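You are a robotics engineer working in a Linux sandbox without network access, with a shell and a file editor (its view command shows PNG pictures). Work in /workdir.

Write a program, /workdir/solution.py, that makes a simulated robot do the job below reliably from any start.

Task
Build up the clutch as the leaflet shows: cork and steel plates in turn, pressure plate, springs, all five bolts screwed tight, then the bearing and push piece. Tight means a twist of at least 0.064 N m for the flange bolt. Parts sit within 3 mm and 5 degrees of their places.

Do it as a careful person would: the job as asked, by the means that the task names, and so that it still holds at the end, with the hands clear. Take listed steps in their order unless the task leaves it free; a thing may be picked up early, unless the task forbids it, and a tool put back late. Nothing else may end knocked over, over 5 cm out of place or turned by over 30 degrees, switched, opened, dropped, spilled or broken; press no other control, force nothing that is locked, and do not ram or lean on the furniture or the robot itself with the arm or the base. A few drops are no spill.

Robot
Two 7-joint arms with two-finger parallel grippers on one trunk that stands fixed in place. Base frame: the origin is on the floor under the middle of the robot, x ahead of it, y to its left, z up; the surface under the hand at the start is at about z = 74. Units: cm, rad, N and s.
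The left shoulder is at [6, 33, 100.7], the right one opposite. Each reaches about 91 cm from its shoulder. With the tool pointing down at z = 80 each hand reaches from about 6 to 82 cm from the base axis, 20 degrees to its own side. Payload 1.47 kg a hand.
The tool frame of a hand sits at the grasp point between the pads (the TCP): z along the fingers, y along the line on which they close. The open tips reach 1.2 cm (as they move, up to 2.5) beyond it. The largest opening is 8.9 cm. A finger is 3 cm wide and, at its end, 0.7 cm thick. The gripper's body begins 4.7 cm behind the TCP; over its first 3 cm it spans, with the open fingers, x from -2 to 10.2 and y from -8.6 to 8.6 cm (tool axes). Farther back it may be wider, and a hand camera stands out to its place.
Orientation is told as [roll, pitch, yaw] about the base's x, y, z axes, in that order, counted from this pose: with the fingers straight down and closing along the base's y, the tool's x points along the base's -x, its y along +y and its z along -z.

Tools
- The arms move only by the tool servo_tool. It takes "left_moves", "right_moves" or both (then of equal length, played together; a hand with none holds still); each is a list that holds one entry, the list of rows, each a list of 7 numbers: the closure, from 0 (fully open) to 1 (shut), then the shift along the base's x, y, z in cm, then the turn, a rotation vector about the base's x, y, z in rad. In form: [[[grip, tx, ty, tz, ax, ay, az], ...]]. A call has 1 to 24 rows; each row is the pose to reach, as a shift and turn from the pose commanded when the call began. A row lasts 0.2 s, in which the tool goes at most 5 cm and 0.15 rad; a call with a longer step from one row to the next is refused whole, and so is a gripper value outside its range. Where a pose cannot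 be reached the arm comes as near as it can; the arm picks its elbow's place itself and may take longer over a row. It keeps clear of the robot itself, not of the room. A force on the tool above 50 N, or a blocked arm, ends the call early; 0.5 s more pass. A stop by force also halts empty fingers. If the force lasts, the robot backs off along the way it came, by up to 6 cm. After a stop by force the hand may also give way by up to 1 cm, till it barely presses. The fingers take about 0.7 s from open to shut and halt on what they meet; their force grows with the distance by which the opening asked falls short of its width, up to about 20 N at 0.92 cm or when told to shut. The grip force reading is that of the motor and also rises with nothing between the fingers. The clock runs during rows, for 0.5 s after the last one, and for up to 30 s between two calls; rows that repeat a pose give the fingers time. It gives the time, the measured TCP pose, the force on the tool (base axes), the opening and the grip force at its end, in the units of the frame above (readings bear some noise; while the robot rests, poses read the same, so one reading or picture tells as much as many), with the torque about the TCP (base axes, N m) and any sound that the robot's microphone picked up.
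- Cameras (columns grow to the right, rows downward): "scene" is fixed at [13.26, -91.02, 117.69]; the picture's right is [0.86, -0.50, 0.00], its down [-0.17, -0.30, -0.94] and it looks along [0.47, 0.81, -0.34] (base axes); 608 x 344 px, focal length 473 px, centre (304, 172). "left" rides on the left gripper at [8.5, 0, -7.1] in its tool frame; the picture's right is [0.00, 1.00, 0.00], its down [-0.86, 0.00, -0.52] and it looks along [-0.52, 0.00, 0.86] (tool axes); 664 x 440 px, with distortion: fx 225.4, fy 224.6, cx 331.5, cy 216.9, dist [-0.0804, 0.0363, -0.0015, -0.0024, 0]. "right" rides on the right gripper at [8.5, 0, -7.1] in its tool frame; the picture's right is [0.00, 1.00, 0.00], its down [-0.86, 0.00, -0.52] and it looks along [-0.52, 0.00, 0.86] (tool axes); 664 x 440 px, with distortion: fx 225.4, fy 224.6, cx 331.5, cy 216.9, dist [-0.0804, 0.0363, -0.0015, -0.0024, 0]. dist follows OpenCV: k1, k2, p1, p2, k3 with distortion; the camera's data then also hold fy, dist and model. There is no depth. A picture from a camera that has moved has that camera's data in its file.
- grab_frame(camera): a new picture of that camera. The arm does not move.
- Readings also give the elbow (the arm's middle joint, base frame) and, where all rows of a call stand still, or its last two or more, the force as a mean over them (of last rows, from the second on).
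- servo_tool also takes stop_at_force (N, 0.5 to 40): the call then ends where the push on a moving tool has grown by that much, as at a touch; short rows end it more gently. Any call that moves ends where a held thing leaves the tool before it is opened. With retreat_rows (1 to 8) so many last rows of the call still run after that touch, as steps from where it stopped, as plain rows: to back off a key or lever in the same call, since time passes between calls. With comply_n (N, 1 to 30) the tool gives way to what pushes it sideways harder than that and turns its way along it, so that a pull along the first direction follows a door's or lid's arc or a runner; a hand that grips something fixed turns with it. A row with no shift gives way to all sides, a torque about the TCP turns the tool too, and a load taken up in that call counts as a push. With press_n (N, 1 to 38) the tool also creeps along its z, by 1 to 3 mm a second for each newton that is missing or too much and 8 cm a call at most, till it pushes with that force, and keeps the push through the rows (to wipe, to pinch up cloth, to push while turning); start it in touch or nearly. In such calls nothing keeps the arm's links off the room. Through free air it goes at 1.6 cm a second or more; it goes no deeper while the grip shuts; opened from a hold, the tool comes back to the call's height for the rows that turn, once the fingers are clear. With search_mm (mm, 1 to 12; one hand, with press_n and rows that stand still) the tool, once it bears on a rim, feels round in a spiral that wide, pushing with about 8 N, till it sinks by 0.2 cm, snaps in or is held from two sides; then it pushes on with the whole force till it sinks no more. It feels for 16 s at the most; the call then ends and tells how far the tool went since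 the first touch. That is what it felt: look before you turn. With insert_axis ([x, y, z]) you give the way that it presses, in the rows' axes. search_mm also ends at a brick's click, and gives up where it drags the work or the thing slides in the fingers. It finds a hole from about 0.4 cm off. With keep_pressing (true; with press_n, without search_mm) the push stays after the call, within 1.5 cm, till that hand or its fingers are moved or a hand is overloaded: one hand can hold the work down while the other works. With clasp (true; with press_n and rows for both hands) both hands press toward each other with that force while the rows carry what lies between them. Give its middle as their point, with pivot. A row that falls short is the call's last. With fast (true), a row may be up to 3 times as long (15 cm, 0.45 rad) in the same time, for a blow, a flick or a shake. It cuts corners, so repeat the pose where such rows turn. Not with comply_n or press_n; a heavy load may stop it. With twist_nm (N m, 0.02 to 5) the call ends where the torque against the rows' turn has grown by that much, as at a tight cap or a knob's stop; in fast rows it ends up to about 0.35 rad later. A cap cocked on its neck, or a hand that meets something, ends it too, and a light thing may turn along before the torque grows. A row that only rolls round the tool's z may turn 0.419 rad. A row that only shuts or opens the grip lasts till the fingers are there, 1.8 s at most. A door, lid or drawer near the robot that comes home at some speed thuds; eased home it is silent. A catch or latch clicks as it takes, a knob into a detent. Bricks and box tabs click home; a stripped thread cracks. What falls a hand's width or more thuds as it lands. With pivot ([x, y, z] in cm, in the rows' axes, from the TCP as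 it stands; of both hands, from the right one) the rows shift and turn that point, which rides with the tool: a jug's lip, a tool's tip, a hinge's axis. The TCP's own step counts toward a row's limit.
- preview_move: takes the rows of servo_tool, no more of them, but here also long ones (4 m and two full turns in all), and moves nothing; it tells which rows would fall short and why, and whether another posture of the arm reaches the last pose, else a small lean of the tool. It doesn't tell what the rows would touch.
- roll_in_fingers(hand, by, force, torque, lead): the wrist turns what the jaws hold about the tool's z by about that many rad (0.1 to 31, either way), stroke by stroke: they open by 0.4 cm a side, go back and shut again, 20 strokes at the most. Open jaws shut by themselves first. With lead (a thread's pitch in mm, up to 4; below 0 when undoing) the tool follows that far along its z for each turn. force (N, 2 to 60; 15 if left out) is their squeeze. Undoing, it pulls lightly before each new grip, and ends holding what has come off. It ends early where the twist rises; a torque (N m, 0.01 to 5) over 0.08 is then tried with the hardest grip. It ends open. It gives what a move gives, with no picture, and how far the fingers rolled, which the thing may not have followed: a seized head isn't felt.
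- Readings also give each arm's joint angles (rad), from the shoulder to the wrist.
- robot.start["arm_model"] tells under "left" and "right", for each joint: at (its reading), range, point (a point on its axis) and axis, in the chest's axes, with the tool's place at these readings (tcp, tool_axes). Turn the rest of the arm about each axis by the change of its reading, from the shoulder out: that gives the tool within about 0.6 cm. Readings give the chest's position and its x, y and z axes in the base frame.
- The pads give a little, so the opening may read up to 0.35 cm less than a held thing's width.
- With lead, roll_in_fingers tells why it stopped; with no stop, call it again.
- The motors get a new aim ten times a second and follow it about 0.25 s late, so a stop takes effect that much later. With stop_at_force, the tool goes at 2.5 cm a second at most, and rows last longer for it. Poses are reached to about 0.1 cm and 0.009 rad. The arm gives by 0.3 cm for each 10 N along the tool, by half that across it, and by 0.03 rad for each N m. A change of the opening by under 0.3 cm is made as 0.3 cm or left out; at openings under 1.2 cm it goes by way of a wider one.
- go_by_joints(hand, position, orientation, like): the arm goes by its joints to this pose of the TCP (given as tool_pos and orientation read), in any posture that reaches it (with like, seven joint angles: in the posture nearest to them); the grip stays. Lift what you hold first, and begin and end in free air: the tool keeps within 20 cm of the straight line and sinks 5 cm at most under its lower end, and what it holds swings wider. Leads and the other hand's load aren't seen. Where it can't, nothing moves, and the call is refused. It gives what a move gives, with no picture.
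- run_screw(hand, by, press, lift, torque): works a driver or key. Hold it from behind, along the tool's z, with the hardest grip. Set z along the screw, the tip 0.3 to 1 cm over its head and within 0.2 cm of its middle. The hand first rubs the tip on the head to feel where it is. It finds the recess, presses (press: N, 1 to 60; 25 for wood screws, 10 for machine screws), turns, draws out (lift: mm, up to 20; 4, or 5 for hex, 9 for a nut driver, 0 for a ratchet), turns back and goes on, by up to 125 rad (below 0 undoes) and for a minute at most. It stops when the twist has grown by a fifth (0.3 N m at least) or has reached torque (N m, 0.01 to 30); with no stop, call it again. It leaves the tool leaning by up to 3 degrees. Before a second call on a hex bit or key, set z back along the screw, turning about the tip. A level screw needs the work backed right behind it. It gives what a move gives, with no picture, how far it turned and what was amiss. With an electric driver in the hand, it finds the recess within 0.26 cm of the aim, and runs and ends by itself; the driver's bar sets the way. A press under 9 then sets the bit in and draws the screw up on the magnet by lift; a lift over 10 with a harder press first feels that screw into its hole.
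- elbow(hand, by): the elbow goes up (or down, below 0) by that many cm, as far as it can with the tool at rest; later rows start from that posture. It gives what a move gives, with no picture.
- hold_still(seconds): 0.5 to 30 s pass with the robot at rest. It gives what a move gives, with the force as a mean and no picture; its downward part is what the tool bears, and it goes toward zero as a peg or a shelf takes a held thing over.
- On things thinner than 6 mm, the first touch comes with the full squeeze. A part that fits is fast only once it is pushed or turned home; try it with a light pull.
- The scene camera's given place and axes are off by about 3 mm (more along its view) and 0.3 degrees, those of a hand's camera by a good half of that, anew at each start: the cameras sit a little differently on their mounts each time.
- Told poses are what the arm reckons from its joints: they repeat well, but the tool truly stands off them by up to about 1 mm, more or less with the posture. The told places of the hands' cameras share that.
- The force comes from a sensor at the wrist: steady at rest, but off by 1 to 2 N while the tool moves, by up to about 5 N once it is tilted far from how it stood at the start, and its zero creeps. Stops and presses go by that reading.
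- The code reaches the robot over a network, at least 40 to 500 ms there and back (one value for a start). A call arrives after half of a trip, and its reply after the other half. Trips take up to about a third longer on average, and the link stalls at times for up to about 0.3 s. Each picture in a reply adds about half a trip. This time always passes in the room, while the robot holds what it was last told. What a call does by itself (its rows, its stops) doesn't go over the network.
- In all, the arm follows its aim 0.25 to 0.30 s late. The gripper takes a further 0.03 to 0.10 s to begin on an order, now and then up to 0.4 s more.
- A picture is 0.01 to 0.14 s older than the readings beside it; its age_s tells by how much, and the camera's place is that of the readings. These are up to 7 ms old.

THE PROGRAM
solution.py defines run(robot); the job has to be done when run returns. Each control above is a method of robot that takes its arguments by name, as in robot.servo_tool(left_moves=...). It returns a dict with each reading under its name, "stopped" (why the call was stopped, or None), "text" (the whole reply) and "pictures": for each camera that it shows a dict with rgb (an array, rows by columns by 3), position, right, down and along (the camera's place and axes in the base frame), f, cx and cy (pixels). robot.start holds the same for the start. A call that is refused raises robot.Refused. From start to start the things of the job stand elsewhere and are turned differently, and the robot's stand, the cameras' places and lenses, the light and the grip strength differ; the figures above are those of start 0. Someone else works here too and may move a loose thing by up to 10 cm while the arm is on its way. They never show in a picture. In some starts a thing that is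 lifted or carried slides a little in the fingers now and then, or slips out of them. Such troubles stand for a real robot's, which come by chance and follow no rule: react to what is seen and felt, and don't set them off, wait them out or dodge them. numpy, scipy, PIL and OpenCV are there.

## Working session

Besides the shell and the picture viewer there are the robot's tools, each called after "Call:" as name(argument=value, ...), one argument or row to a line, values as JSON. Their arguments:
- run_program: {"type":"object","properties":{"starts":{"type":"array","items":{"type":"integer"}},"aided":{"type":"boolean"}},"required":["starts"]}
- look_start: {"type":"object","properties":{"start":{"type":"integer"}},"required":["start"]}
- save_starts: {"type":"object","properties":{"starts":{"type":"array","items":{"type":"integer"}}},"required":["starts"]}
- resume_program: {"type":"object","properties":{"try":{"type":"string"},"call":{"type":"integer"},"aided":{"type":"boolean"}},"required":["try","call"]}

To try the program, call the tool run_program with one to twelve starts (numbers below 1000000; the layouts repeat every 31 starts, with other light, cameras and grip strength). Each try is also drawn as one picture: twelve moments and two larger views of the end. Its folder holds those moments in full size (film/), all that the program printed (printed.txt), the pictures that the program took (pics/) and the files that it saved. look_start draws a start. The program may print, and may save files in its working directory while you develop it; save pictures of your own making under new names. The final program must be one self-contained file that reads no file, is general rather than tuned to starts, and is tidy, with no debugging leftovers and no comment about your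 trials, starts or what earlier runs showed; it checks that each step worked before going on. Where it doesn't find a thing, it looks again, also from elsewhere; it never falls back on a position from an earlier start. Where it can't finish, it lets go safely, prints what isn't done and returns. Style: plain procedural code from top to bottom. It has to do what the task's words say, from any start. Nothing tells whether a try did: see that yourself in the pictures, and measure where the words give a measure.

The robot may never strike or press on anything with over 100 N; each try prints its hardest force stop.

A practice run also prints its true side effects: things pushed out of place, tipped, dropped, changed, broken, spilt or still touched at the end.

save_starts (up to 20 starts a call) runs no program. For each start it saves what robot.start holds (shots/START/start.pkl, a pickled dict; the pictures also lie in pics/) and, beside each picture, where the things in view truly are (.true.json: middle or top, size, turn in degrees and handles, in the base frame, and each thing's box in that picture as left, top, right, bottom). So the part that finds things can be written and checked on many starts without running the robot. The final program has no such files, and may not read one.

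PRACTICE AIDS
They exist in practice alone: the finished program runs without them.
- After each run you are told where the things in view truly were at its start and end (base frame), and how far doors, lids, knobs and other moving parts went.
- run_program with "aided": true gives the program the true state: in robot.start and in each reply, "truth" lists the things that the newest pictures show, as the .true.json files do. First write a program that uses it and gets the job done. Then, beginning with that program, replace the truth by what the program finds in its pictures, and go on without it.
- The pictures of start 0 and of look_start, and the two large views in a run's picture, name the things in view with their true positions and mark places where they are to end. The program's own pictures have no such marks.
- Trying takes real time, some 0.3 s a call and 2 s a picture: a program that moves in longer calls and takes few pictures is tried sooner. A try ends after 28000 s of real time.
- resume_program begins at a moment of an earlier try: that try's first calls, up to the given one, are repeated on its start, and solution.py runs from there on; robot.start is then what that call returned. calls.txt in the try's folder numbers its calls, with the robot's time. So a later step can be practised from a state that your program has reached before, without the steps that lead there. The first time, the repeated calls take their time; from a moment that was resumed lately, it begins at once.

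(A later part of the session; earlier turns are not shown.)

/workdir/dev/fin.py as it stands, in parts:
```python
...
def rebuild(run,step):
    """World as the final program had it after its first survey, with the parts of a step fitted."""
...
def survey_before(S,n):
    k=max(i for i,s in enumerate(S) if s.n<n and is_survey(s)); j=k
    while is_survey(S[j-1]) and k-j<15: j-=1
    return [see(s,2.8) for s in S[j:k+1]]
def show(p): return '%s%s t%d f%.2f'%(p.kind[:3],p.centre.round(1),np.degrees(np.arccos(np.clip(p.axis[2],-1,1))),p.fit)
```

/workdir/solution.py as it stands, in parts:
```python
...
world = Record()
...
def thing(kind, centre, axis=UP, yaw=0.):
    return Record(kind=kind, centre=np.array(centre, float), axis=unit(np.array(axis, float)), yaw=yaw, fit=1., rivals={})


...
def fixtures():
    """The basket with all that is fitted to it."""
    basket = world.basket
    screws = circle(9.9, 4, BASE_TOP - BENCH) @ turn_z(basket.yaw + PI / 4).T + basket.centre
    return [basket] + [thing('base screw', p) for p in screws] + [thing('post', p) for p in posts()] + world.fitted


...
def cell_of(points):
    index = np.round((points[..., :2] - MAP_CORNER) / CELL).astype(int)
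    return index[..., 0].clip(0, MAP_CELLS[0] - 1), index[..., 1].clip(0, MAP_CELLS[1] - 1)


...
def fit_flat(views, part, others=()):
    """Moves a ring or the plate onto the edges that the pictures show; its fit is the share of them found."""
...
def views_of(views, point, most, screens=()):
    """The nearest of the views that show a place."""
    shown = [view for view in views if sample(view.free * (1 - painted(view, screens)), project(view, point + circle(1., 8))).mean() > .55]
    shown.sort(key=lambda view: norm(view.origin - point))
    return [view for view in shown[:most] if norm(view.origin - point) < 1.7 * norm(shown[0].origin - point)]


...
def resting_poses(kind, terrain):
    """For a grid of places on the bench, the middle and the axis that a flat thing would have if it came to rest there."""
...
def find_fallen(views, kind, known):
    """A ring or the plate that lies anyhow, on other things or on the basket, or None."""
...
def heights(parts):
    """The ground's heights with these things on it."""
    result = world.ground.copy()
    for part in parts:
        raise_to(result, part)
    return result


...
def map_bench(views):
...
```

View /workdir/view/a.png

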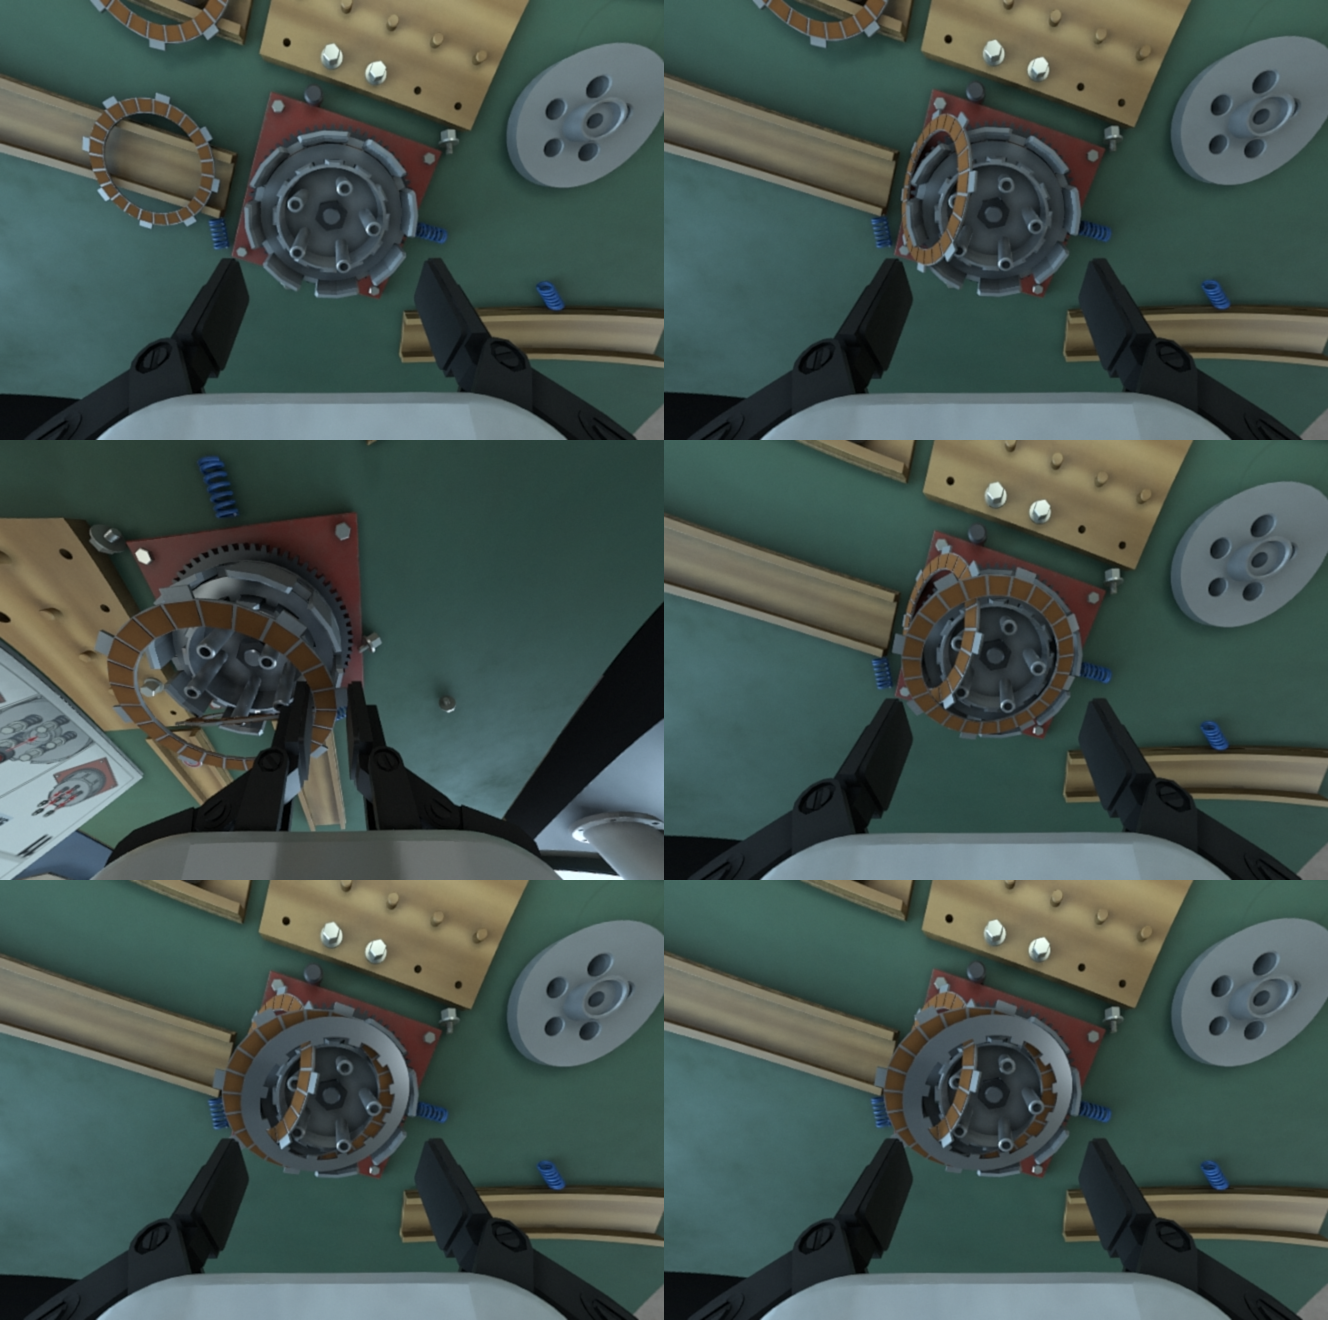

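```bash
cd /workdir/dev; cat d_plan.py
```

```text
# ---------------------------------------------------------------- getting about

STRAIGHT_AHEAD = np.array([60., 0., BENCH])
PARKED = {hand: (np.array([33., 44. * side, 97.]), turn_z(1.6 * side) @ POINTING_DOWN) for hand, side in SIDE.items()}


def box_points(box, spacing):
    steps = [np.linspace(low, high, int(np.ceil((high - low) / s)) + 1) for low, high, s in zip(box[::2], box[1::2], spacing)]
    return np.stack(np.meshgrid(*steps), -1).reshape(-1, 3)


@lru_cache
def hand_points(opening, width):
    """Points, in tool axes, that fill the room the hand takes while it closes from an opening to a width."""
    stroke = np.array([0, 0, (opening - width) / 2, 0, 0, 0])
    finger = np.vstack([box_points(box - stroke, spacing) for box, spacing in zip(FINGER_BOXES, ((.3, .25, .8), (.5, .45, .9), (.7, .7, 1)))])
    knuckles = opening / 2 + 4.3
    return np.vstack([on_finger(finger, -1, opening), on_finger(finger, 1, opening),
                      box_points((-2.2, 2.2, -knuckles, knuckles, -8, -4.7), (1.1, 1, 1.7)),
                      box_points((2, 11, -3, 3, -12, -6.2), (1.2, 1.2, 2)), box_points((-4.5, 4.5, -6.5, 6.5, -22, -7.7), (2, 2, 3))])


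def clearance(terrain, p, R, points):
    placed = points @ R.T + p
    return (placed[:, 2] - terrain[cell_of(placed)]).min()


def obstacles(without=None):
    return fixtures() + [part for part in world.parts if part is not without]


def as_held(held, p, R):
    """The held part as a thing in the room, with the tool at this pose."""
    part = thing(held.kind, p + R @ held.centre)
    set_attitude(part, R @ held.axes)
    return part


def check_hold(hand):
    held = world.held[hand]
    if held and gap(hand) < held.width * .55:
        world.held[hand], world.dropped = None, True
        raise Setback(f'the {held.kind} slipped out')


def safe_heights(hand, path, opening):
    """How high the tool has to be at each pose of a path to pass over what is on the bench."""
    line = np.array([p for p, _ in path])
    if world.ground is None:
        return line[:, 2]
    terrain = cv2.dilate(heights(obstacles()), disc(1.2 / CELL))
    points = hand_points(round(opening, 1), 0)
    if world.held[hand]:
        points = np.vstack([points, *hulls(as_held(world.held[hand], np.zeros(3), np.eye(3)))])
    needed = np.array([p[2] + 1 - clearance(terrain, p, R, points) for p, R in path])
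    way = np.cumsum([0] + [norm(level(q - p)) + 10 * angle_between(R, Q) for (p, R), (q, Q) in zip(path, path[1:])])
    return np.maximum(line[:, 2], (needed - 1.2 * np.maximum(abs(way[:, None] - way) - 5, 0)).max(1))


def sweep(hand, p, R, opening):
    """Goes up, over and to just above a pose. False if the arm falls short of it."""
    held, (p0, R0) = world.held[hand], pose(hand)
    path = [(p0, R0), *swing_path(hand, p, R, 1 if held else 1.7)]
    safe = safe_heights(hand, path, max(gap(hand), opening))
    usual = posture(hand, p0, R0)
    contorted = usual is not None and abs(usual - joints(hand)).max() > .9
    path = [(level(q) + UP * (safe.max() + 4 if contorted else z), Q) for (q, Q), z in zip(path, safe)]
    if path[0][0][2] > p0[2] + .2:
        move(hand, path[0][0], step=3.)
        check_hold(hand)
    if not held:
        world.closure[hand] = closure_for(opening)
    if contorted: log('   contorted', hand, joints(hand), usual)  #D
    if not (contorted and go_by_joints(hand, *path[-1])):
        follow(hand, path[1:], fast=not held)
    check_hold(hand)
    return norm(pose(hand)[0] - path[-1][0]) < 1.5 and angle_between(pose(hand)[1], R) < .12


def travel(hand, p, R, opening=None, alone=True):
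    """Takes a hand to a pose in free air, rising over whatever is on the way."""
    if alone:
        park(OTHER[hand])
    opening = gap(hand) if opening is None else opening
    if not sweep(hand, p, R, opening):
        log('   fell short', hand, p, pose(hand)[0], joints(hand))  #D
        near = np.array([42., 20. * SIDE[hand], 100.])
        move(hand, pose(hand)[0] + 4 * UP - 3 * unit(level(pose(hand)[0] - shoulder(hand))))
        go_by_joints(hand, near, straight_down(hand, near))
        if not sweep(hand, p, R, opening):
            raise Setback('the arm found no way')
    if norm(pose(hand)[0] - p) > .3 or abs(gap(hand) - opening) > .3:
        move(hand, p, R, step=3.)
    check_hold(hand)
    if norm(pose(hand)[0] - p) > .6:
        raise Setback('the hand did not get there')


def park(hand):
    if norm(pose(hand)[0] - PARKED[hand][0]) > 3:
        travel(hand, *PARKED[hand], alone=False)


def look(hand):
    reply = world.robot.grab_frame(camera=hand)
    world.truth = reply.get('truth'); world.count += 1  #D
    world.meta.append(dict(hand=hand, pic={k: v for k, v in reply['pictures'][hand].items() if k != 'rgb'}, pose=pose(hand), gap=gap(hand), truth=world.truth, time=world.readings['time'], name=sys._getframe(1).f_code.co_name, held=world.held[hand] and dict(vars(world.held[hand])), correction=world.correction[hand], offset=world.offset[hand])); pickle.dump(world.meta, open('meta.pkl', 'wb'))  #D
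    return make_view(hand, reply['pictures'][hand], pose(hand), gap(hand))


def viewpoints(hand, target, without=None):
    """Two tool poses from which the camera sees a place from well apart, or as many as there are."""
    terrain = heights(obstacles(without))
    padded, bearing, options = cv2.dilate(terrain, disc(1.2 / CELL)), heading(target - shoulder(hand)), []
    for lean, yaw in product((0, .25, .5, .75), np.linspace(-2.6, 2.6, 11)):
        R = turn(-polar(bearing + PI / 2, lean)) @ turn_z(bearing + PI + yaw) @ POINTING_DOWN
        sight = R @ unit(CAMERA_LOOKS + [.07, 0, 0])
        lines = target + circle(1., 6, .3)[:, None] - np.arange(1.5, 12, .5)[:, None] * sight
        hidden = ((lines[..., 2] < terrain[cell_of(lines)]).any(1) | ~plain_behind(lines[:, 0], sight)).mean()
        for distance in (16, 19, 22, 26):
            p = target - distance * sight - R @ CAMERA_AT
            if clearance(padded, p, R, hand_points(3., 0)) > 1.2:
                if posture(hand, p, R) is not None:
                    edge_on = max(.6 - abs(sight @ without.axis), 0) if without and without.kind == 'bearing' else 0
                    options.append(Record(p=p, R=R, sight=sight, yaw=yaw, cost=distance / 30 + .3 * lean + 3 * hidden + 3 * edge_on
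                                          + .4 * np.sin(1.5 * yaw) * np.sin(2 * tries(target))))
                break
    pairs = list(combinations(options, 2)) or [(option, option) for option in options]
    if not pairs:
        return 99, []
    costs = [a.cost + b.cost + 2.5 * max(.9 - norm(a.sight - b.sight), 0) + .1 * abs(a.yaw - b.yaw) for a, b in pairs]
    now = joints(hand)[6]
    return min(costs), sorted(pairs[np.argmin(costs)], key=lambda o: abs(posture(hand, o.p, o.R)[6] - now))


def showing_place(hand, R):
    """A place of the tool, close to the basket, where its camera sees the held part against plain mat."""
    held, terrain = world.held[hand], heights(obstacles())
    busy = np.where(world.free_mat & (terrain == BENCH), 0, np.maximum(terrain, BENCH + .6))
    padded, sight, options = cv2.dilate(terrain, disc(1.2 / CELL)), R @ unit(held.centre - CAMERA_AT), []
    for centre in np.vstack([circle(radius, 18, 12.5) for radius in (9.5, 12, 15, 19)]) + world.basket.centre:
        lines = centre + np.r_[circle(2.4, 10), circle(1.2, 6)][:, None] + np.linspace(0, -12.5 / sight[2], 30)[:, None] * sight
        p = centre - R @ held.centre
        if clearance(padded, p, R, hand_points(3., 0)) > 1.2:
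            cost = 40 * (lines[..., 2] < busy[cell_of(lines)]).any(1).mean() + norm(centre - world.basket.centre) + .5 * norm(p - pose(hand)[0])
            options.append((cost, len(options), p))
    return next((p for *_, p in sorted(options) if reaches(hand, p, R, 3)), None)


def look_round(hand, spots):
    views = []
    for spot in spots:
        travel(hand, spot.p, spot.R, 3.)
        views.append(look(hand))
    return views


# ---------------------------------------------------------------- grips

# The width between the pads, and from where to where along the axis the finger tips may end, in a grip from above.
END_GRIP = {'spring': (1.5, .7, 1.05), 'bolt': (1.25, .22, .65), 'push piece': (1.6, .5, .8), 'bearing': (2.55, -.1, .2),
            'plate': (3.15, .7, 1.15)}
# The width between the pads, and how far behind the part's middle they begin, in a grip that leaves its top free.
SIDE_GRIP = {'spring': (1.5, -.1), 'bolt': (.55, .45), 'push piece': (.95, .35)}
# The height of a part's middle where it first can touch on its way in, and where it is to be let go.
ENTRY = {'cork': 80.9, 'steel': 80.8, 'plate': 84.25, 'spring': 84.25, 'bolt': 83.75, 'bearing': 82.8, 'push piece': 84.}
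SEATED = {'cork': 80.5, 'steel': 80.5, 'plate': 80.7, 'spring': 80.9, 'bolt': 83.3, 'bearing': 82.3, 'push piece': 82.8}
# The height of the highest thing over a seat once its part is home.
TOP = {'plate': 82.3, 'spring': 82.65, 'bolt': 83.85, 'bearing': 82.8, 'push piece': 84.}
LEANS = (0, *(sign * lean for lean in (.1, .2, .3, .4, .5, .62, .8, .95, 1.1) for sign in (-1, 1)))


def tool_axes(closing, lean):
    z = turn(closing * lean) @ -UP
    return np.stack([np.cross(closing, z), closing, z], -1)


def ring_grips(part):
    """Grips on a ring's wall: use, tool axes, place of the tips, width, how much higher they may be, and cost."""
    radius, width = (5.45, 1.8) if part.kind == 'cork' else (5.1, 1.6)
    tilt = turn_onto(UP, part.axis) if part.axis[2] < .99 else np.eye(3)
    for angle, lean, sign in product(np.arange(0, 2 * PI, PI / 45), (0, -.14, .14, -.28, .28), (-1, 1)):
        R = tilt @ tool_axes(sign * polar(angle), lean)
        tips = part.centre + turn_onto(UP, part.axis) @ (polar(angle, radius) + UP * (SHAPES[part.kind][0][1] - .35))
        if R[2, 2] < -.65:
            yield 'fit', R, tips, width, .6, 3 * abs(lean) + abs(R[2, 1])


def body_grips(part):
    """Grips across a whole part, in the same terms: from its top, from its side for passing it on, or anyhow."""
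    tilted = abs(part.axis[2]) < .99
    square = heading(part.axis) + PI / 2 if tilted else 0
    outline_points = np.vstack(hulls(part)) - part.centre
    for k, lean, offset in product(range(24), LEANS, (0, -.8, .8)):
        R = tool_axes(polar(square + k * PI / 12), lean)
        x, closing, z = R.T
        cost = 1.5 * abs(lean) + .6 * abs(offset)
        for axis in [part.axis, -part.axis][:1 + (part.kind in ('spring', 'bearing'))] if k % 12 == 0 or not tilted else ():
            slant = np.arccos(np.clip(-z @ axis, -1, 1))
            if slant < (.25 if part.kind == 'bolt' and tilted else .65):
                width, deepest, highest = END_GRIP[part.kind]
                deepest += {'bolt': .67, 'plate': 1.1 + abs(offset)}.get(part.kind, 0) * np.tan(slant)
                yield 'fit', R, part.centre + deepest * axis + offset * x, width, highest - deepest, cost + slant, axis
            elif part.kind in SIDE_GRIP and 1.5 < slant < 2.1 and x @ axis > 0 and offset == 0:
                width, edge = SIDE_GRIP[part.kind]
                tips = part.centre - (edge + .3) * axis / (x @ axis) - 1.2 * x + .42 * z
                yield 'pass', R, tips, width, .2, cost, axis
        if part.kind in SMALL:
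            low, high = (outline_points @ closing).min(), (outline_points @ closing).max()
            tips = part.centre + (low + high) / 2 * closing + .5 * z + offset * x + .6 * UP * max(part.axis[2], 0) * (part.kind in HEADED)
            spare = .38 if part.kind == 'spring' else .6
            yield 'rough', R, tips, high - low, spare, cost + 1 + abs(np.sin(k * PI / 6)) * tilted + (k % 12 == 6) * tilted * .4, part.axis


def possible_grips(part):
    """The grips for which the hand has room, cheapest first."""
    terrain = heights(obstacles(part))
    padded, grips = cv2.dilate(terrain, disc(.5 / CELL)), []
    for use, R, tips, width, spare, cost, *axis in (ring_grips if part.kind in RINGS else body_grips)(part):
        width = round(width, 1)
        p = tips - tip_reach(width) * R[:, 2]
        for slack in (1.3, .8, .55):
            opening = round(max(width + slack, 1.6), 1)
            rise = max(.08 - clearance(terrain, p, R, hand_points(opening, width)), 0)
            if rise <= spare:
                tight = clearance(padded, p + rise * UP, R, hand_points(opening, width)) < 0
                axes = attitude(part) if not axis or axis[0] @ part.axis > 0 else attitude(part) @ POINTING_DOWN
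                grips.append(Record(use=use, p=p + rise * UP, R=R, width=width, opening=opening, axes=axes, rise=rise,
                                    cost=cost + (6 if part.kind == 'steel' else 2) * rise + .5 * tight + 1.3 - slack + (slack < .6)))
                if not tight:
                    break
    return sorted(grips, key=lambda grip: grip.cost)


def hold_of(part, grip, p, R):
    """How a part sits in the fingers once they have closed on it at this pose."""
    centre, axes = R.T @ (part.centre - p), R.T @ grip.axes
    if part.kind not in RINGS and grip.use != 'rough':
        centre[1] = 0
        axes = turn_onto(axes[:, 2], unit(axes[:, 2] * [1, 0, 1])) @ axes
    return Record(kind=part.kind, centre=centre, axes=axes, width=grip.width)


def end_hold(kind):
    width, deepest, _ = END_GRIP[kind]
    return Record(kind=kind, centre=UP * (tip_reach(width) + deepest + .12), axes=POINTING_DOWN, width=width)


def reaches(hand, p, R, above):
    return posture(hand, p, R) is not None and posture(hand, p + above * UP, R) is not None


def seat_pose(hand, held, seat, wrist=0., firmly=.15):
    """The tool pose in which to let a held part go at its seat, or None. Wrist is the last joint's wished angle."""
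    count, options, terrain = REPEATS.get(held.kind, 18), [], world.seat_terrain
    points = hand_points(round(held.width + .7, 1), round(held.width, 1))
    for k in range(count):
        R = turn_z(world.basket.yaw + 2 * PI * k / count) @ held.axes.T
        p = level(seat) + UP * SEATED[held.kind] - R @ held.centre
        if held.kind in RINGS:
            off_gap = abs(wrap(heading(-R @ held.centre * [1, 1, 0] + tip_reach(held.width) * R[:, 2]) - world.basket.yaw - PI, 2 * PI / 5))
            short, cost = WALL_TOP - (points @ R[2] + p[2]).min(), off_gap + 30 * max(off_gap - .19, 0)
        else:
            short = cost = max(.1 - clearance(terrain, p, R, points), 0)
        p = p + short * UP
        if cost < {'bolt': .1, 'push piece': 1.}.get(held.kind, 2.4) and reaches(hand, p, R, 4):
            options.append((cost + firmly * abs(posture(hand, p, R)[6] - wrist), k, p, R))
    return min(options)[2:] if options else None


def clear_spot(kind):
    """The piece of mat with room for a part that is nearest to the middle in front of the robot."""
    room = cv2.distanceTransform((world.free_mat & (heights(obstacles()) == BENCH)).astype(np.uint8), cv2.DIST_L2, 5) * CELL
    points, needed = map_points(BENCH), 5.5 if kind in SMALL else 7.5
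    return points[np.unravel_index((norm(points - [42, 0, BENCH]) + 5 * np.maximum(needed - room, 0)).argmin(), room.shape)]


def rest_pose(hand, held, R0, spot, terrain):
    """The cost and the tool pose for setting a part down so that it is easier to take next time, or None."""
    axis = R0 @ held.axes[:, 2]
    upright = held.kind not in SIDE_GRIP or (held.kind != 'bolt' and axis[2] > .85)
    tilt = LYING_TILT.get(held.kind, 0) * (not upright)
    away = unit(level(axis if norm(level(axis)) > .1 else R0[:, 2] * axis[2] + .01 * R0[:, 0]))
    swing = turn_vector(turn_onto(axis, away * np.sin(tilt) + UP * np.cos(tilt)))
    swings = [share * swing for share in (1, .75, .5, .25, 0)] + [.4 * turn_vector(turn_onto(R0[:, 2], -UP))]
    points, options = hand_points(round(held.width + 1, 1), round(held.width, 1)), []
    for swing, yaw in product(swings, np.arange(13) * 2 * PI / 13 + .2):
        R = turn_z(yaw) @ turn(swing) @ R0
        if R[2, 2] < -.62:
            part = as_held(held, np.zeros(3), R)
            p = spot - level(part.centre) + UP * (.05 - lowest(SHAPES[held.kind], part.centre, part.axis))
            drop = max(.1 - clearance(terrain, p, R, points), 0)
            askew = abs(np.arccos(np.clip(part.axis[2], -1, 1)) - tilt)
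            facing = (held.kind in HEADED and not upright) * max(abs(heading(part.axis)) - 1.2, 0)
            options.append((2 * askew + 1.5 * drop + facing - .3 * R[0, 0] - .3 * R[0, 2], p + drop * UP, R))
    return next((option for option in sorted(options, key=lambda o: o[0]) if reaches(hand, *option[1:], 6)), None)


def plan_drag(part, behind):
    """A hand, its pose with shut finger tips on a part's top or behind it, and the way into the open; or None."""
    terrain, body = heights(obstacles(part)), np.vstack(hulls(part))
    room = cv2.distanceTransform(np.uint8(terrain < body[:, 2].min() + .45), cv2.DIST_L2, 5) * CELL
    spine = part.centre + np.array([[-1], [0], [1]]) * part.axis * SHAPES[part.kind][0][2] * (0 if behind else .7)
    top = level(body[body[:, 2] > body[:, 2].max() - .15].mean(0)) + UP * body[:, 2].max()
    ways = []
    for way in np.vstack([circle(length, 16) for length in ((4.5, 7.5, 11.5) if behind else (2, 3.5))]):
        space = np.minimum([room[cell_of(spine + share * way)].min() for share in np.linspace(0, 1, 13 if behind else 5)], 3)
        if space.min() > min(space[0], .8) - .2 and (not behind or space[-1] > min(space[0] + .4, 2.5)):
            cost = .1 * norm(level(part.centre + way) - [45, 0, 0]) - space.mean() + behind * (.2 * norm(way) - space[-1])
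            ways.append((cost + .2 * np.sin(tries(part.centre) * heading(way)), way))
    for _, way in sorted(ways, key=lambda way: way[0])[:6]:
        for lean, k, offset in product((0, -.3, .3, -.62, .62, -.95, .95, -1.1, 1.1), (0, 6, 1, 7, 5, 11, 2, 8, 4, 10, 3, 9), (0, -1, 1)):
            R = tool_axes(polar(heading(way) + PI / 2 + k * PI / 6), lean)
            if lean and (behind or offset * R[2, 0] >= 0):
                continue
            p = top - R @ [1.3 * offset, 0, tip_reach(0)]
            if behind:
                back = ((part.centre - body) @ unit(way)).max() + abs(unit(way) @ R) @ [1.5, .7, 0] + .3
                p = part.centre + turn_z(heading(way)) @ [-back, .35 * offset, tip_reach(0)]
            if all(clearance(terrain, p + share * way, R, hand_points(0, 0)) > -.1 for share in np.linspace(0, 1, 7 if behind else 3)):
                for hand in sorted(SIDE, key=lambda hand: norm(shoulder(hand) - p)):
                    if reaches(hand, p, R, 6) and reaches(hand, p + way, R, 6):
                        return hand, p, R, way


def plan_grip(part, seat):
    """The hand and the grip for a part: straight to its seat, else by way of the other hand, else to set it down."""
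    world.seat_terrain = heights(fixtures())
    choices = []
    for grip, hand in product(possible_grips(part), SIDE):
        if SIDE[hand] * grip.p[1] > -24 and norm(grip.p - 20 * grip.R[:, 2] - shoulder(hand)) < 73:
            failed = sum(norm(grip.p - p) < 3 and angle_between(grip.R, R) < .6 for p, R in world.failed_grips)
            away = min(norm(pose(hand)[0] - grip.p) / 40, .4) + .12 * angle_between(pose(hand)[1], grip.R)
            choices.append((grip.cost + failed + away + max(norm(grip.p - shoulder(hand)) - 68, 0) / 20, hand, grip))
    choices.sort(key=lambda choice: choice[0])

    def reachable(uses, most):
        found = 0
        for cost, hand, grip in choices:
            if found < most and grip.use in uses and reaches(hand, grip.p, grip.R, 7):
                found += 1
                yield cost, hand, grip

    if seat is not None:
        for cost, hand, grip in reachable(['fit'], 150):
            if cost < 4.5 and seat_pose(hand, hold_of(part, grip, grip.p, grip.R), seat):
                return hand, grip, 'seat'
        for cost, hand, grip in reachable(['pass'], 40):
            if cost < 4.5 and seat_pose(OTHER[hand], end_hold(part.kind), seat):
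                return hand, grip, 'pass'
    spot, terrain, plans = clear_spot(part.kind), heights(obstacles(part)), []
    for cost, hand, grip in reachable(['fit', 'pass', 'rough'], 60):
        rest = rest_pose(hand, hold_of(part, grip, grip.p, grip.R), grip.R, spot, terrain)
        if rest:
            plans.append((cost + rest[0], hand, grip))
    return (*min(plans, key=lambda plan: plan[0])[1:], 'rest') if plans else None
```

```bash
cd /workdir/dev; cat b_views.py; sed -n '1,/^def find_basket/p' c_find.py | head -170; sed -n '/^def peaks/,/^def /p;/^def views_of/,/^def /p;/^def strongest/,/^def /p;/^def fixtures/,/^def /p;/^def heights/,/^def /p;/^def find_flat/,/^def /p' c_find.py
```

```text
# ---------------------------------------------------------------- pictures

# Each material's log(R/G) and log(B/G) against the bench mat's, and their spreads.
MATERIALS = {'mat': (0, 0, .065, .065), 'grey': (.29, .1, .085, .11), 'blue': (-.15, .6, .17, .16),
             'wood': (.56, -.24, .12, .09), 'red': (1., .08, .22, .13)}

# The hand as boxes in tool axes: x from and to, y from and to, z from and to.
# A finger's y counts from its pad and its z from its tip.
FINGER_BOXES = [(-1.5, 1.5, 0, .7, -4.7, 0), (-.95, .95, .7, 1.35, -4.7, -1.3), (-1., 1., 0, 2.6, -6.5, -3.6)]


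def corners(box):
    return np.array([[x, y, z] for x in box[:2] for y in box[2:4] for z in box[4:]], float)


def on_finger(points, sign, opening):
    return (points + [0, opening / 2, tip_reach(opening)]) * [1, sign, 1]


def aim(view, correction):
    """Places a view's camera: where it is told to be, plus a shift and a turn in its own axes."""
    told = np.array([view.told[axis] for axis in ('right', 'down', 'along')]).T
    view.origin = view.told['position'] - world.offset[view.hand] + told @ correction[:3]
    view.axes = told @ turn(correction[3:])


def project(view, points):
    local = (points - view.origin) @ view.axes
    x, y = (local[..., k] / np.maximum(local[..., 2], .5) for k in (0, 1))
    k1, k2, p1, p2, k3 = view.told['dist']
    r = np.minimum(x * x + y * y, 4)
    gain = 1 + r * (k1 + r * (k2 + r * k3))
    u = view.told['f'] * (x * gain + 2 * p1 * x * y + p2 * (r + 2 * x * x)) + view.told['cx']
    v = view.told['fy'] * (y * gain + p1 * (r + 2 * y * y) + 2 * p2 * x * y) + view.told['cy']
    return np.stack([u, np.where(local[..., 2] > .5, v, -999)], -1)


def sample(image, pixels):
    """The image's values at the pixels; zero outside of it."""
    grid = pixels.reshape(-1, pixels.shape[-2], 2).astype(np.float32)
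    values = cv2.remap(image, grid, None, cv2.INTER_LINEAR)
    return values.reshape(*pixels.shape[:-1], *image.shape[2:]).astype(np.float32)


def paint_hull(view, mask, points):
    pixels = project(view, points[(points - view.origin) @ view.axes[:, 2] > .5]).clip(-20000, 20000)
    if len(pixels):
        cv2.fillConvexPoly(mask, cv2.convexHull(np.round(pixels * 8).astype(np.int32)), 1, shift=3)


def make_view(hand, picture, tool, opening):
    """A picture with its camera, the pixels that the hand leaves free, and each material's share of every pixel."""
    view = Record(hand=hand, rgb=picture['rgb'], told={k: v for k, v in picture.items() if k != 'rgb'}, tool=tool)
    aim(view, world.correction[hand])
    hidden = np.zeros(view.rgb.shape[:2], np.uint8)
    hidden[364:] = 1
    for box in FINGER_BOXES:
        for sign in (-1, 1):
            paint_hull(view, hidden, on_finger(corners(box), sign, opening) @ tool[1].T + tool[0])
    view.free = 1 - cv2.dilate(hidden, np.ones((5, 5), np.uint8))
    rgb = cv2.GaussianBlur(view.rgb.astype(np.float32), (0, 0), .8) + 4
    red, blue, light = np.log(rgb[..., 0] / rgb[..., 1]), np.log(rgb[..., 2] / rgb[..., 1]), rgb.mean(2)
    greenish = (red < -.15) & (blue < .08) & (view.free > 0)
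    if greenish.sum() > 3000:
        world.mat_colour[hand] = [np.median(x[greenish]) for x in (red, blue, light)]
    red0, blue0, light0 = world.mat_colour[hand]
    noise = (1.5 / light) ** 2
    odds = {name: np.exp(-.5 * np.minimum((red - red0 - a) ** 2 / (sa * sa + noise) + (blue - blue0 - b) ** 2 / (sb * sb + noise), 80))
            for name, (a, b, sa, sb) in MATERIALS.items()}
    total = sum(odds.values())
    view.share = {name: (255 * odd / total).astype(np.uint8) for name, odd in odds.items()}
    dark = cv2.add(view.share['grey'], view.share['mat']) * np.clip(3 - 2 * light / light0, 0, 1)
    view.share['blued'] = (dark / 3 + 170 * np.clip((blue - blue0 - .095) / .08, 0, 1)).astype(np.uint8)
    r, g, b = np.moveaxis(rgb / np.exp([red0 + MATERIALS['grey'][0], 0, blue0 + MATERIALS['grey'][1]], dtype=np.float32), -1, 0)
    view.crimson = (255 * np.clip(np.minimum(r - g, r - 2 * g + b) / (r + g + 30), 0, 1)).astype(np.uint8)
    return view


# ---------------------------------------------------------------- the things and their shapes

BENCH = 74.
BASE_TOP, WOOD_TOP, RACK_FLOOR = 74.8, 75.4, 74.5
WALL_TOP, PLATE_TOP, POST_TOP = 80.7, 80.9, 82.57
POST_CIRCLE = 2.85

# Coaxial cylinders (radius, from, to) about a thing's middle; its axis points up once it is fitted.
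SHAPES = {'cork': [(6.45, -.15, .15)], 'steel': [(5.85, -.1, .1)], 'plate': [(5.8, -1.6, .2), (1.6, .2, 1.6)],
          'spring': [(.78, -1.6, 1.6)], 'bolt': [(.66, .1, 1.1), (.9, -.1, .1), (.28, -1.1, -.1)],
          'bearing': [(1.3, -.5, .5)], 'push piece': [(.8, 0, 1.2), (.48, -1.2, 0)],
          'basket': [(7.35, 1, 3.8), (6.55, 3.8, 6.75)], 'post': [(.5, -2, .08)], 'base screw': [(.7, 0, .6)]}
RINGS = ('cork', 'steel')
SMALL = ('spring', 'bearing', 'bolt', 'push piece')
HEADED = ('bolt', 'push piece')
CUES = {'spring': ['blue'], 'bearing': ['seal', 'metal'], 'bolt': ['metal'], 'push piece': ['metal']}
LYING_TILT = {'spring': PI / 2, 'bearing': PI / 2, 'bolt': 1.885, 'push piece': PI / 2}
REPEATS = {'cork': 8, 'steel': 12, 'plate': 5}
BORE = {'cork': 4.7, 'steel': 4.35}
WALL = {'cork': (4.73, 5.89), 'steel': (4.68, 5.8)}


def thing(kind, centre, axis=UP, yaw=0.):
    return Record(kind=kind, centre=np.array(centre, float), axis=unit(np.array(axis, float)), yaw=yaw, fit=1., rivals={})


def attitude(part):
    """A thing's axes: x toward a tab, tooth or hole, z along its axis."""
    return turn_onto(UP, part.axis) @ turn_z(part.yaw)


def circle(radius, count, z=0.):
    return polar(np.arange(count) * 2 * PI / count, radius) + UP * z


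def hulls(part, grow=0.):
    """Convex pieces that make up a thing, each as points."""
    if part.kind in RINGS:
        outer, low, high = SHAPES[part.kind][0]
        rims = np.stack([circle(r, 24, z) for r in (BORE[part.kind] - grow, outer + grow) for z in (low, high)], 1)
        pieces = np.concatenate([rims, np.roll(rims, 1, 0)], 1)
    else:
        pieces = np.array([np.r_[circle(r + grow, 20, low - grow), circle(r + grow, 20, high + grow)]
                           for r, low, high in SHAPES[part.kind]])
    return pieces @ attitude(part).T + part.centre


def painted(view, parts, grow=0.):
    mask = np.zeros(view.free.shape, np.uint8)
    for part in parts:
        for piece in hulls(part, grow):
            paint_hull(view, mask, piece)
    return mask


def fixtures():
    """The basket with all that is fitted to it."""
    basket = world.basket
    screws = circle(9.9, 4, BASE_TOP - BENCH) @ turn_z(basket.yaw + PI / 4).T + basket.centre
    return [basket] + [thing('base screw', p) for p in screws] + [thing('post', p) for p in posts()] + world.fitted


def posts(centre=None):
    basket = world.basket
    return circle(POST_CIRCLE, 5) @ turn_z(basket.yaw).T + level(basket.centre if centre is None else centre) + UP * POST_TOP


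# ---------------------------------------------------------------- maps of the bench from several pictures

CELL, MAP_CORNER, MAP_CELLS = .25, np.array([17., -76.]), (332, 592)


def map_points(z):
    return np.dstack([MAP_CORNER + CELL * np.dstack(np.indices(MAP_CELLS)), np.full(MAP_CELLS, z)])


def cell_of(points):
    index = np.round((points[..., :2] - MAP_CORNER) / CELL).astype(int)
    return index[..., 0].clip(0, MAP_CELLS[0] - 1), index[..., 1].clip(0, MAP_CELLS[1] - 1)


def bench_map(views, images, masks, points):
    """The mean of one image per view over points, near views counting most, and the number of views behind it."""
    total, weight, count = np.zeros(points.shape[:2]), 1e-9, np.zeros(points.shape[:2])
    for view, image, mask in zip(views, images, masks):
        pixels = project(view, points)
        distance = norm(points - view.origin)
        seen = (sample(mask, pixels) > .5) & (distance < 1.75 * (view.origin[2] - BENCH))
        total, weight, count = total + seen * sample(image, pixels) / 255 / distance ** 2, weight + seen / distance ** 2, count + seen
    return (total / weight).astype(np.float32), count


def band_mean(image, inner, outer):
    reach = int(outer / CELL) + 1
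    radius = np.hypot(*np.mgrid[-reach:reach + 1, -reach:reach + 1]) * CELL
    kernel = ((radius >= inner) & (radius <= outer)).astype(np.float32)
    return cv2.filter2D(image, -1, kernel / kernel.sum())


def peaks(score, points, least, apart, most):
    score, found = score.copy(), []
    while len(found) < most and score.max() > least:
        best = np.unravel_index(score.argmax(), score.shape)
        found.append((float(score[best]), points[best]))
        score[norm(level(points - points[best])) < apart] = 0
    return found


def find_basket(views):
def fixtures():
    """The basket with all that is fitted to it."""
    basket = world.basket
    screws = circle(9.9, 4, BASE_TOP - BENCH) @ turn_z(basket.yaw + PI / 4).T + basket.centre
    return [basket] + [thing('base screw', p) for p in screws] + [thing('post', p) for p in posts()] + world.fitted


def posts(centre=None):
def peaks(score, points, least, apart, most):
    score, found = score.copy(), []
    while len(found) < most and score.max() > least:
        best = np.unravel_index(score.argmax(), score.shape)
        found.append((float(score[best]), points[best]))
        score[norm(level(points - points[best])) < apart] = 0
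    return found


def find_basket(views):
def strongest(views, masks, kind, centres, turns):
    """Of many poses of a flat thing, the number of the one whose outline falls on the strongest edges."""
    points, outward, _ = outline(kind)
    total, count = 0, 10
    for view, mask in zip(views, masks):
        inner, outer = (project(view, (points + side * outward) @ np.swapaxes(turns, -1, -2) + centres[..., None, :]) for side in (-.14, .14))
        seen = sample(mask, inner) * sample(mask, outer)
        total = total + (seen * np.minimum(norm(sample(view.rgb, inner) - sample(view.rgb, outer)), 40) ** .5).sum(1)
        count = count + seen.sum(1)
    return np.argmax(total / count)


def search_flat(views, masks, part, reach):
def views_of(views, point, most, screens=()):
    """The nearest of the views that show a place."""
    shown = [view for view in views if sample(view.free * (1 - painted(view, screens)), project(view, point + circle(1., 8))).mean() > .55]
    shown.sort(key=lambda view: norm(view.origin - point))
    return [view for view in shown[:most] if norm(view.origin - point) < 1.7 * norm(shown[0].origin - point)]


def find_flat(views):
def find_flat(views):
    """The loose rings and the pressure plate."""
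    points = map_points(WOOD_TOP + .1)
    masks = [view.free * (1 - painted(view, fixtures())) for view in views]
    mat, grey, wood = (bench_map(views, [v.share[name] for v in views], masks, points)[0] for name in ('mat', 'grey', 'wood'))
    grey_band, grey_inside, grey_outside = (band_mean(grey, *band) for band in ((4.9, 5.7), (2, 4.1), (6.4, 7.2)))
    scores = {'steel': grey_band - grey_inside - grey_outside,
              'plate': np.minimum(grey_band, grey_inside) - 2 * grey_outside,
              'cork': band_mean(wood, 4.9, 5.7) + np.minimum(grey_band, .3) - 1.5 * band_mean(mat, 4.9, 5.7)
              - 1 + np.minimum(band_mean(mat, 3.7, 4.4) + band_mean(mat, 6.5, 7.2), .8)}
    found = []
    for value, kind, centre in sorted(((value, kind, centre) for kind, score in scores.items()
                                       for value, centre in peaks(score, points, .3, 4, 6)), key=lambda c: -c[0]):
        if all(norm(centre - other.centre) > 4 for other in found) and norm(level(centre - world.basket.centre)) > 8:
            part = fit_flat(views_of(views, centre, 3), thing(kind, centre), fixtures())
            if part.fit + value > 1.05 and part.fit > .55 and abs(part.centre[1] - world.basket.centre[1]) < 62:
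                found.append(part)
    return found


def resting_poses(kind, terrain):
def heights(parts):
    """The ground's heights with these things on it."""
    result = world.ground.copy()
    for part in parts:
        raise_to(result, part)
    return result


def disc(radius):
```

```bash
cd /workdir/dev; export OMP_NUM_THREADS=1; ./build.sh >/dev/null; cp ../dev_backup9/solution.py ../solution.py; cat dv.py | head -40; cat build.sh; cat > /tmp/t3.py <<'E'
import sys; sys.path.insert(0,'/workdir/dev')
from fin import *
import time,pickle
S=rebuild('032_start121',4)
V=survey_before(S,209)
map_bench(V)
print([show(p) for p in world.parts], world.basket.centre)
pickle.dump((vars(world),V,S),open('/tmp/w121.pkl','wb'))
kind='cork'; known=world.parts; views=V
t=time.time()
centres, axes = resting_poses(kind, heights(fixtures() + known))
print(time.time()-t)
c=np.array([62,-9.6,79.1]); k=tuple(k//2 for k in cell_of(c)); print(centres[k],axes[k])
for tilt in (.6,.7,.8,.9,1.):
  for n in (2,3,4):
    vs=views_of(V,c,n)
    p=fit_flat(vs,thing(kind,c,[0,np.sin(tilt),np.cos(tilt)])); print(tilt,len(vs),show(p),p.axis.round(2))
t=time.time();f=find_fallen(V,kind,known); print(f and show(f),time.time()-t)
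E
python /tmp/t3.py
```

```text
from d1 import *
import time,os
for f in ('a_motion','b_views','c_find','d_plan','e_job'):
    try: exec(open(f'/workdir/dev/{f}.py').read())
    except FileNotFoundError: pass
np.set_printoptions(precision=2,suppress=True,linewidth=200)
def log(*a): print(*[np.round(x,2) if isinstance(x,(float,np.ndarray)) else x for x in a])
def setup(s,names=None):
    run=glob.glob(f'/workdir/runs/01[45]_start{s}')[0]
    st=load(s); world.start=st; world.arms=st['arm_model']; world.chest=np.array(st['chest position']); world.readings=dict(st)
    world.correction={h:np.zeros(6) for h in SIDE}; world.offset={h:np.zeros(3) for h in SIDE}; world.mat_colour={h:[-.32,-.12,80] for h in SIDE}
    world.mat=False; world.racks=[]; world.parts=[]; world.tried_at=[]; world.count=0; world.truth=None; world.to_fit=['cork','steel']*3+['cork','plate']+['spring']*5+['bolt']*5+['bearing','push piece']
    V=[]
    for m in dataset(run.split('/')[-1]):
        if names and not any(m['name'].startswith(n) for n in names): continue
        v=make_view(m['hand'],m['pic'],m['pose'],m['gap']); v.name=m['name']; V.append(v)
    return V,pickle.load(open(run+'/truth.pkl','rb'))['truth']
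def colours(v):
    c={'mat':(0,70,0),'grey':(255,255,255),'blue':(0,80,255),'wood':(170,120,20),'red':(255,0,0)}
    return (sum(v.share[k][...,None]/255.*np.array(c[k]) for k in c)*(.4+.6*v.free[...,None])).astype(np.uint8)
def crop(v,img,c,half=2.6,size=160):
    uv=project(v,np.array(c,float)); r=half*225/norm(np.array(c)-v.origin)*1.15
    M=np.array([[size/2/r,0,size/2-uv[0]*size/2/r],[0,size/2/r,size/2-uv[1]*size/2/r]])
    return cv2.warpAffine(img,M,(size,size),flags=cv2.INTER_CUBIC)
NAMES={'cork friction plate':'cork','steel clutch plate':'steel','pressure plate':'plate','clutch spring':'spring','flange bolt':'bolt','release bearing':'bearing','push piece':'push piece'}
STARTS=(5,9,10,12,13,15,18,19,20,22,27,30)
def prepared(s,names=('survey','cal')):
    world.fitted=[]
    global log
    V,T=setup(s,names); _l=log; log=lambda *a:None
    world.basket=find_basket([v for v in V if v.name=='survey'])
    for h in SIDE: calibrate(h,[v for v in V if v.name=='cal' and v.hand==h])
    for v in V: aim(v,world.correction[v.hand])
    log=_l
    for t in T: t['kind']=NAMES.get(t['name'])
    return V,T
def quiet():
    global log,search_plate
    search_plate=lambda k:[]
    log=lambda *a:None
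#!/bin/sh
# usage: build.sh [final | extra.py]
cd /workdir/dev
if [ "$1" = final ]; then cat a_motion.py b_views.py c_find.py d_plan.py e_job.py | grep -v '#D$' > ../solution.py
else cat a_motion.py b_views.py c_find.py d_plan.py e_job.py $1 > ../solution.py; fi
python -m py_compile ../solution.py; wc -l ../solution.py; python -m pyflakes ../solution.py 2>/dev/null
calibrate right [ 0.03 -0.17  0.15] [-0.08 -0.01  0.04] [ 61.58 -15.1   74.  ] -0.09 0.25 4
calibrate left [ 0.13 -0.    0.02] [0.22 0.17 0.1 ] [ 61.37 -15.1   74.  ] -0.15 0.37 4
['ste[ 83.4 -51.3  75.4] t0 f0.95', 'pla[ 76.1 -34.3  75.5] t0 f0.94', 'cor[76.5  3.9 75.6] t0 f0.84'] [ 61.47 -15.1   74.  ]
0.5481703281402588
[62.   -9.5  79.89] [0.   0.7  0.71]
0.6 2 cor[ 61.8 -10.1  79.1] t35 f0.52 [-0.05  0.58  0.81]
0.6 3 cor[61.9 -9.7 79. ] t37 f0.41 [0.   0.61 0.79]
0.6 4 cor[61.9 -9.6 79. ] t36 f0.38 [-0.02  0.6   0.8 ]
0.7 2 cor[ 61.8 -10.   79.1] t38 f0.45 [0.04 0.62 0.78]
0.7 3 cor[ 61.8 -10.   79. ] t41 f0.48 [-0.01  0.66  0.75]
0.7 4 cor[61.9 -9.6 79. ] t41 f0.44 [0.   0.67 0.75]
0.8 2 cor[61.9 -9.8 78.9] t48 f0.59 [0.01 0.75 0.67]
0.8 3 cor[61.8 -9.7 78.9] t50 f0.62 [-0.01  0.77  0.64]
0.8 4 cor[61.9 -9.8 78.9] t47 f0.53 [0.   0.74 0.67]
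0.9 2 cor[61.8 -9.6 79. ] t52 f0.81 [0.   0.8  0.61]
0.9 3 cor[61.8 -9.6 79. ] t52 f0.83 [0.  0.8 0.6]
0.9 4 cor[61.8 -9.6 79. ] t52 f0.77 [0.  0.8 0.6]
1.0 2 cor[61.8 -9.6 79. ] t52 f0.79 [0.  0.8 0.6]
1.0 3 cor[61.8 -9.6 79. ] t52 f0.83 [0.  0.8 0.6]
1.0 4 cor[61.8 -9.6 79. ] t52 f0.76 [0.  0.8 0.6]
None 2.6322522163391113
```

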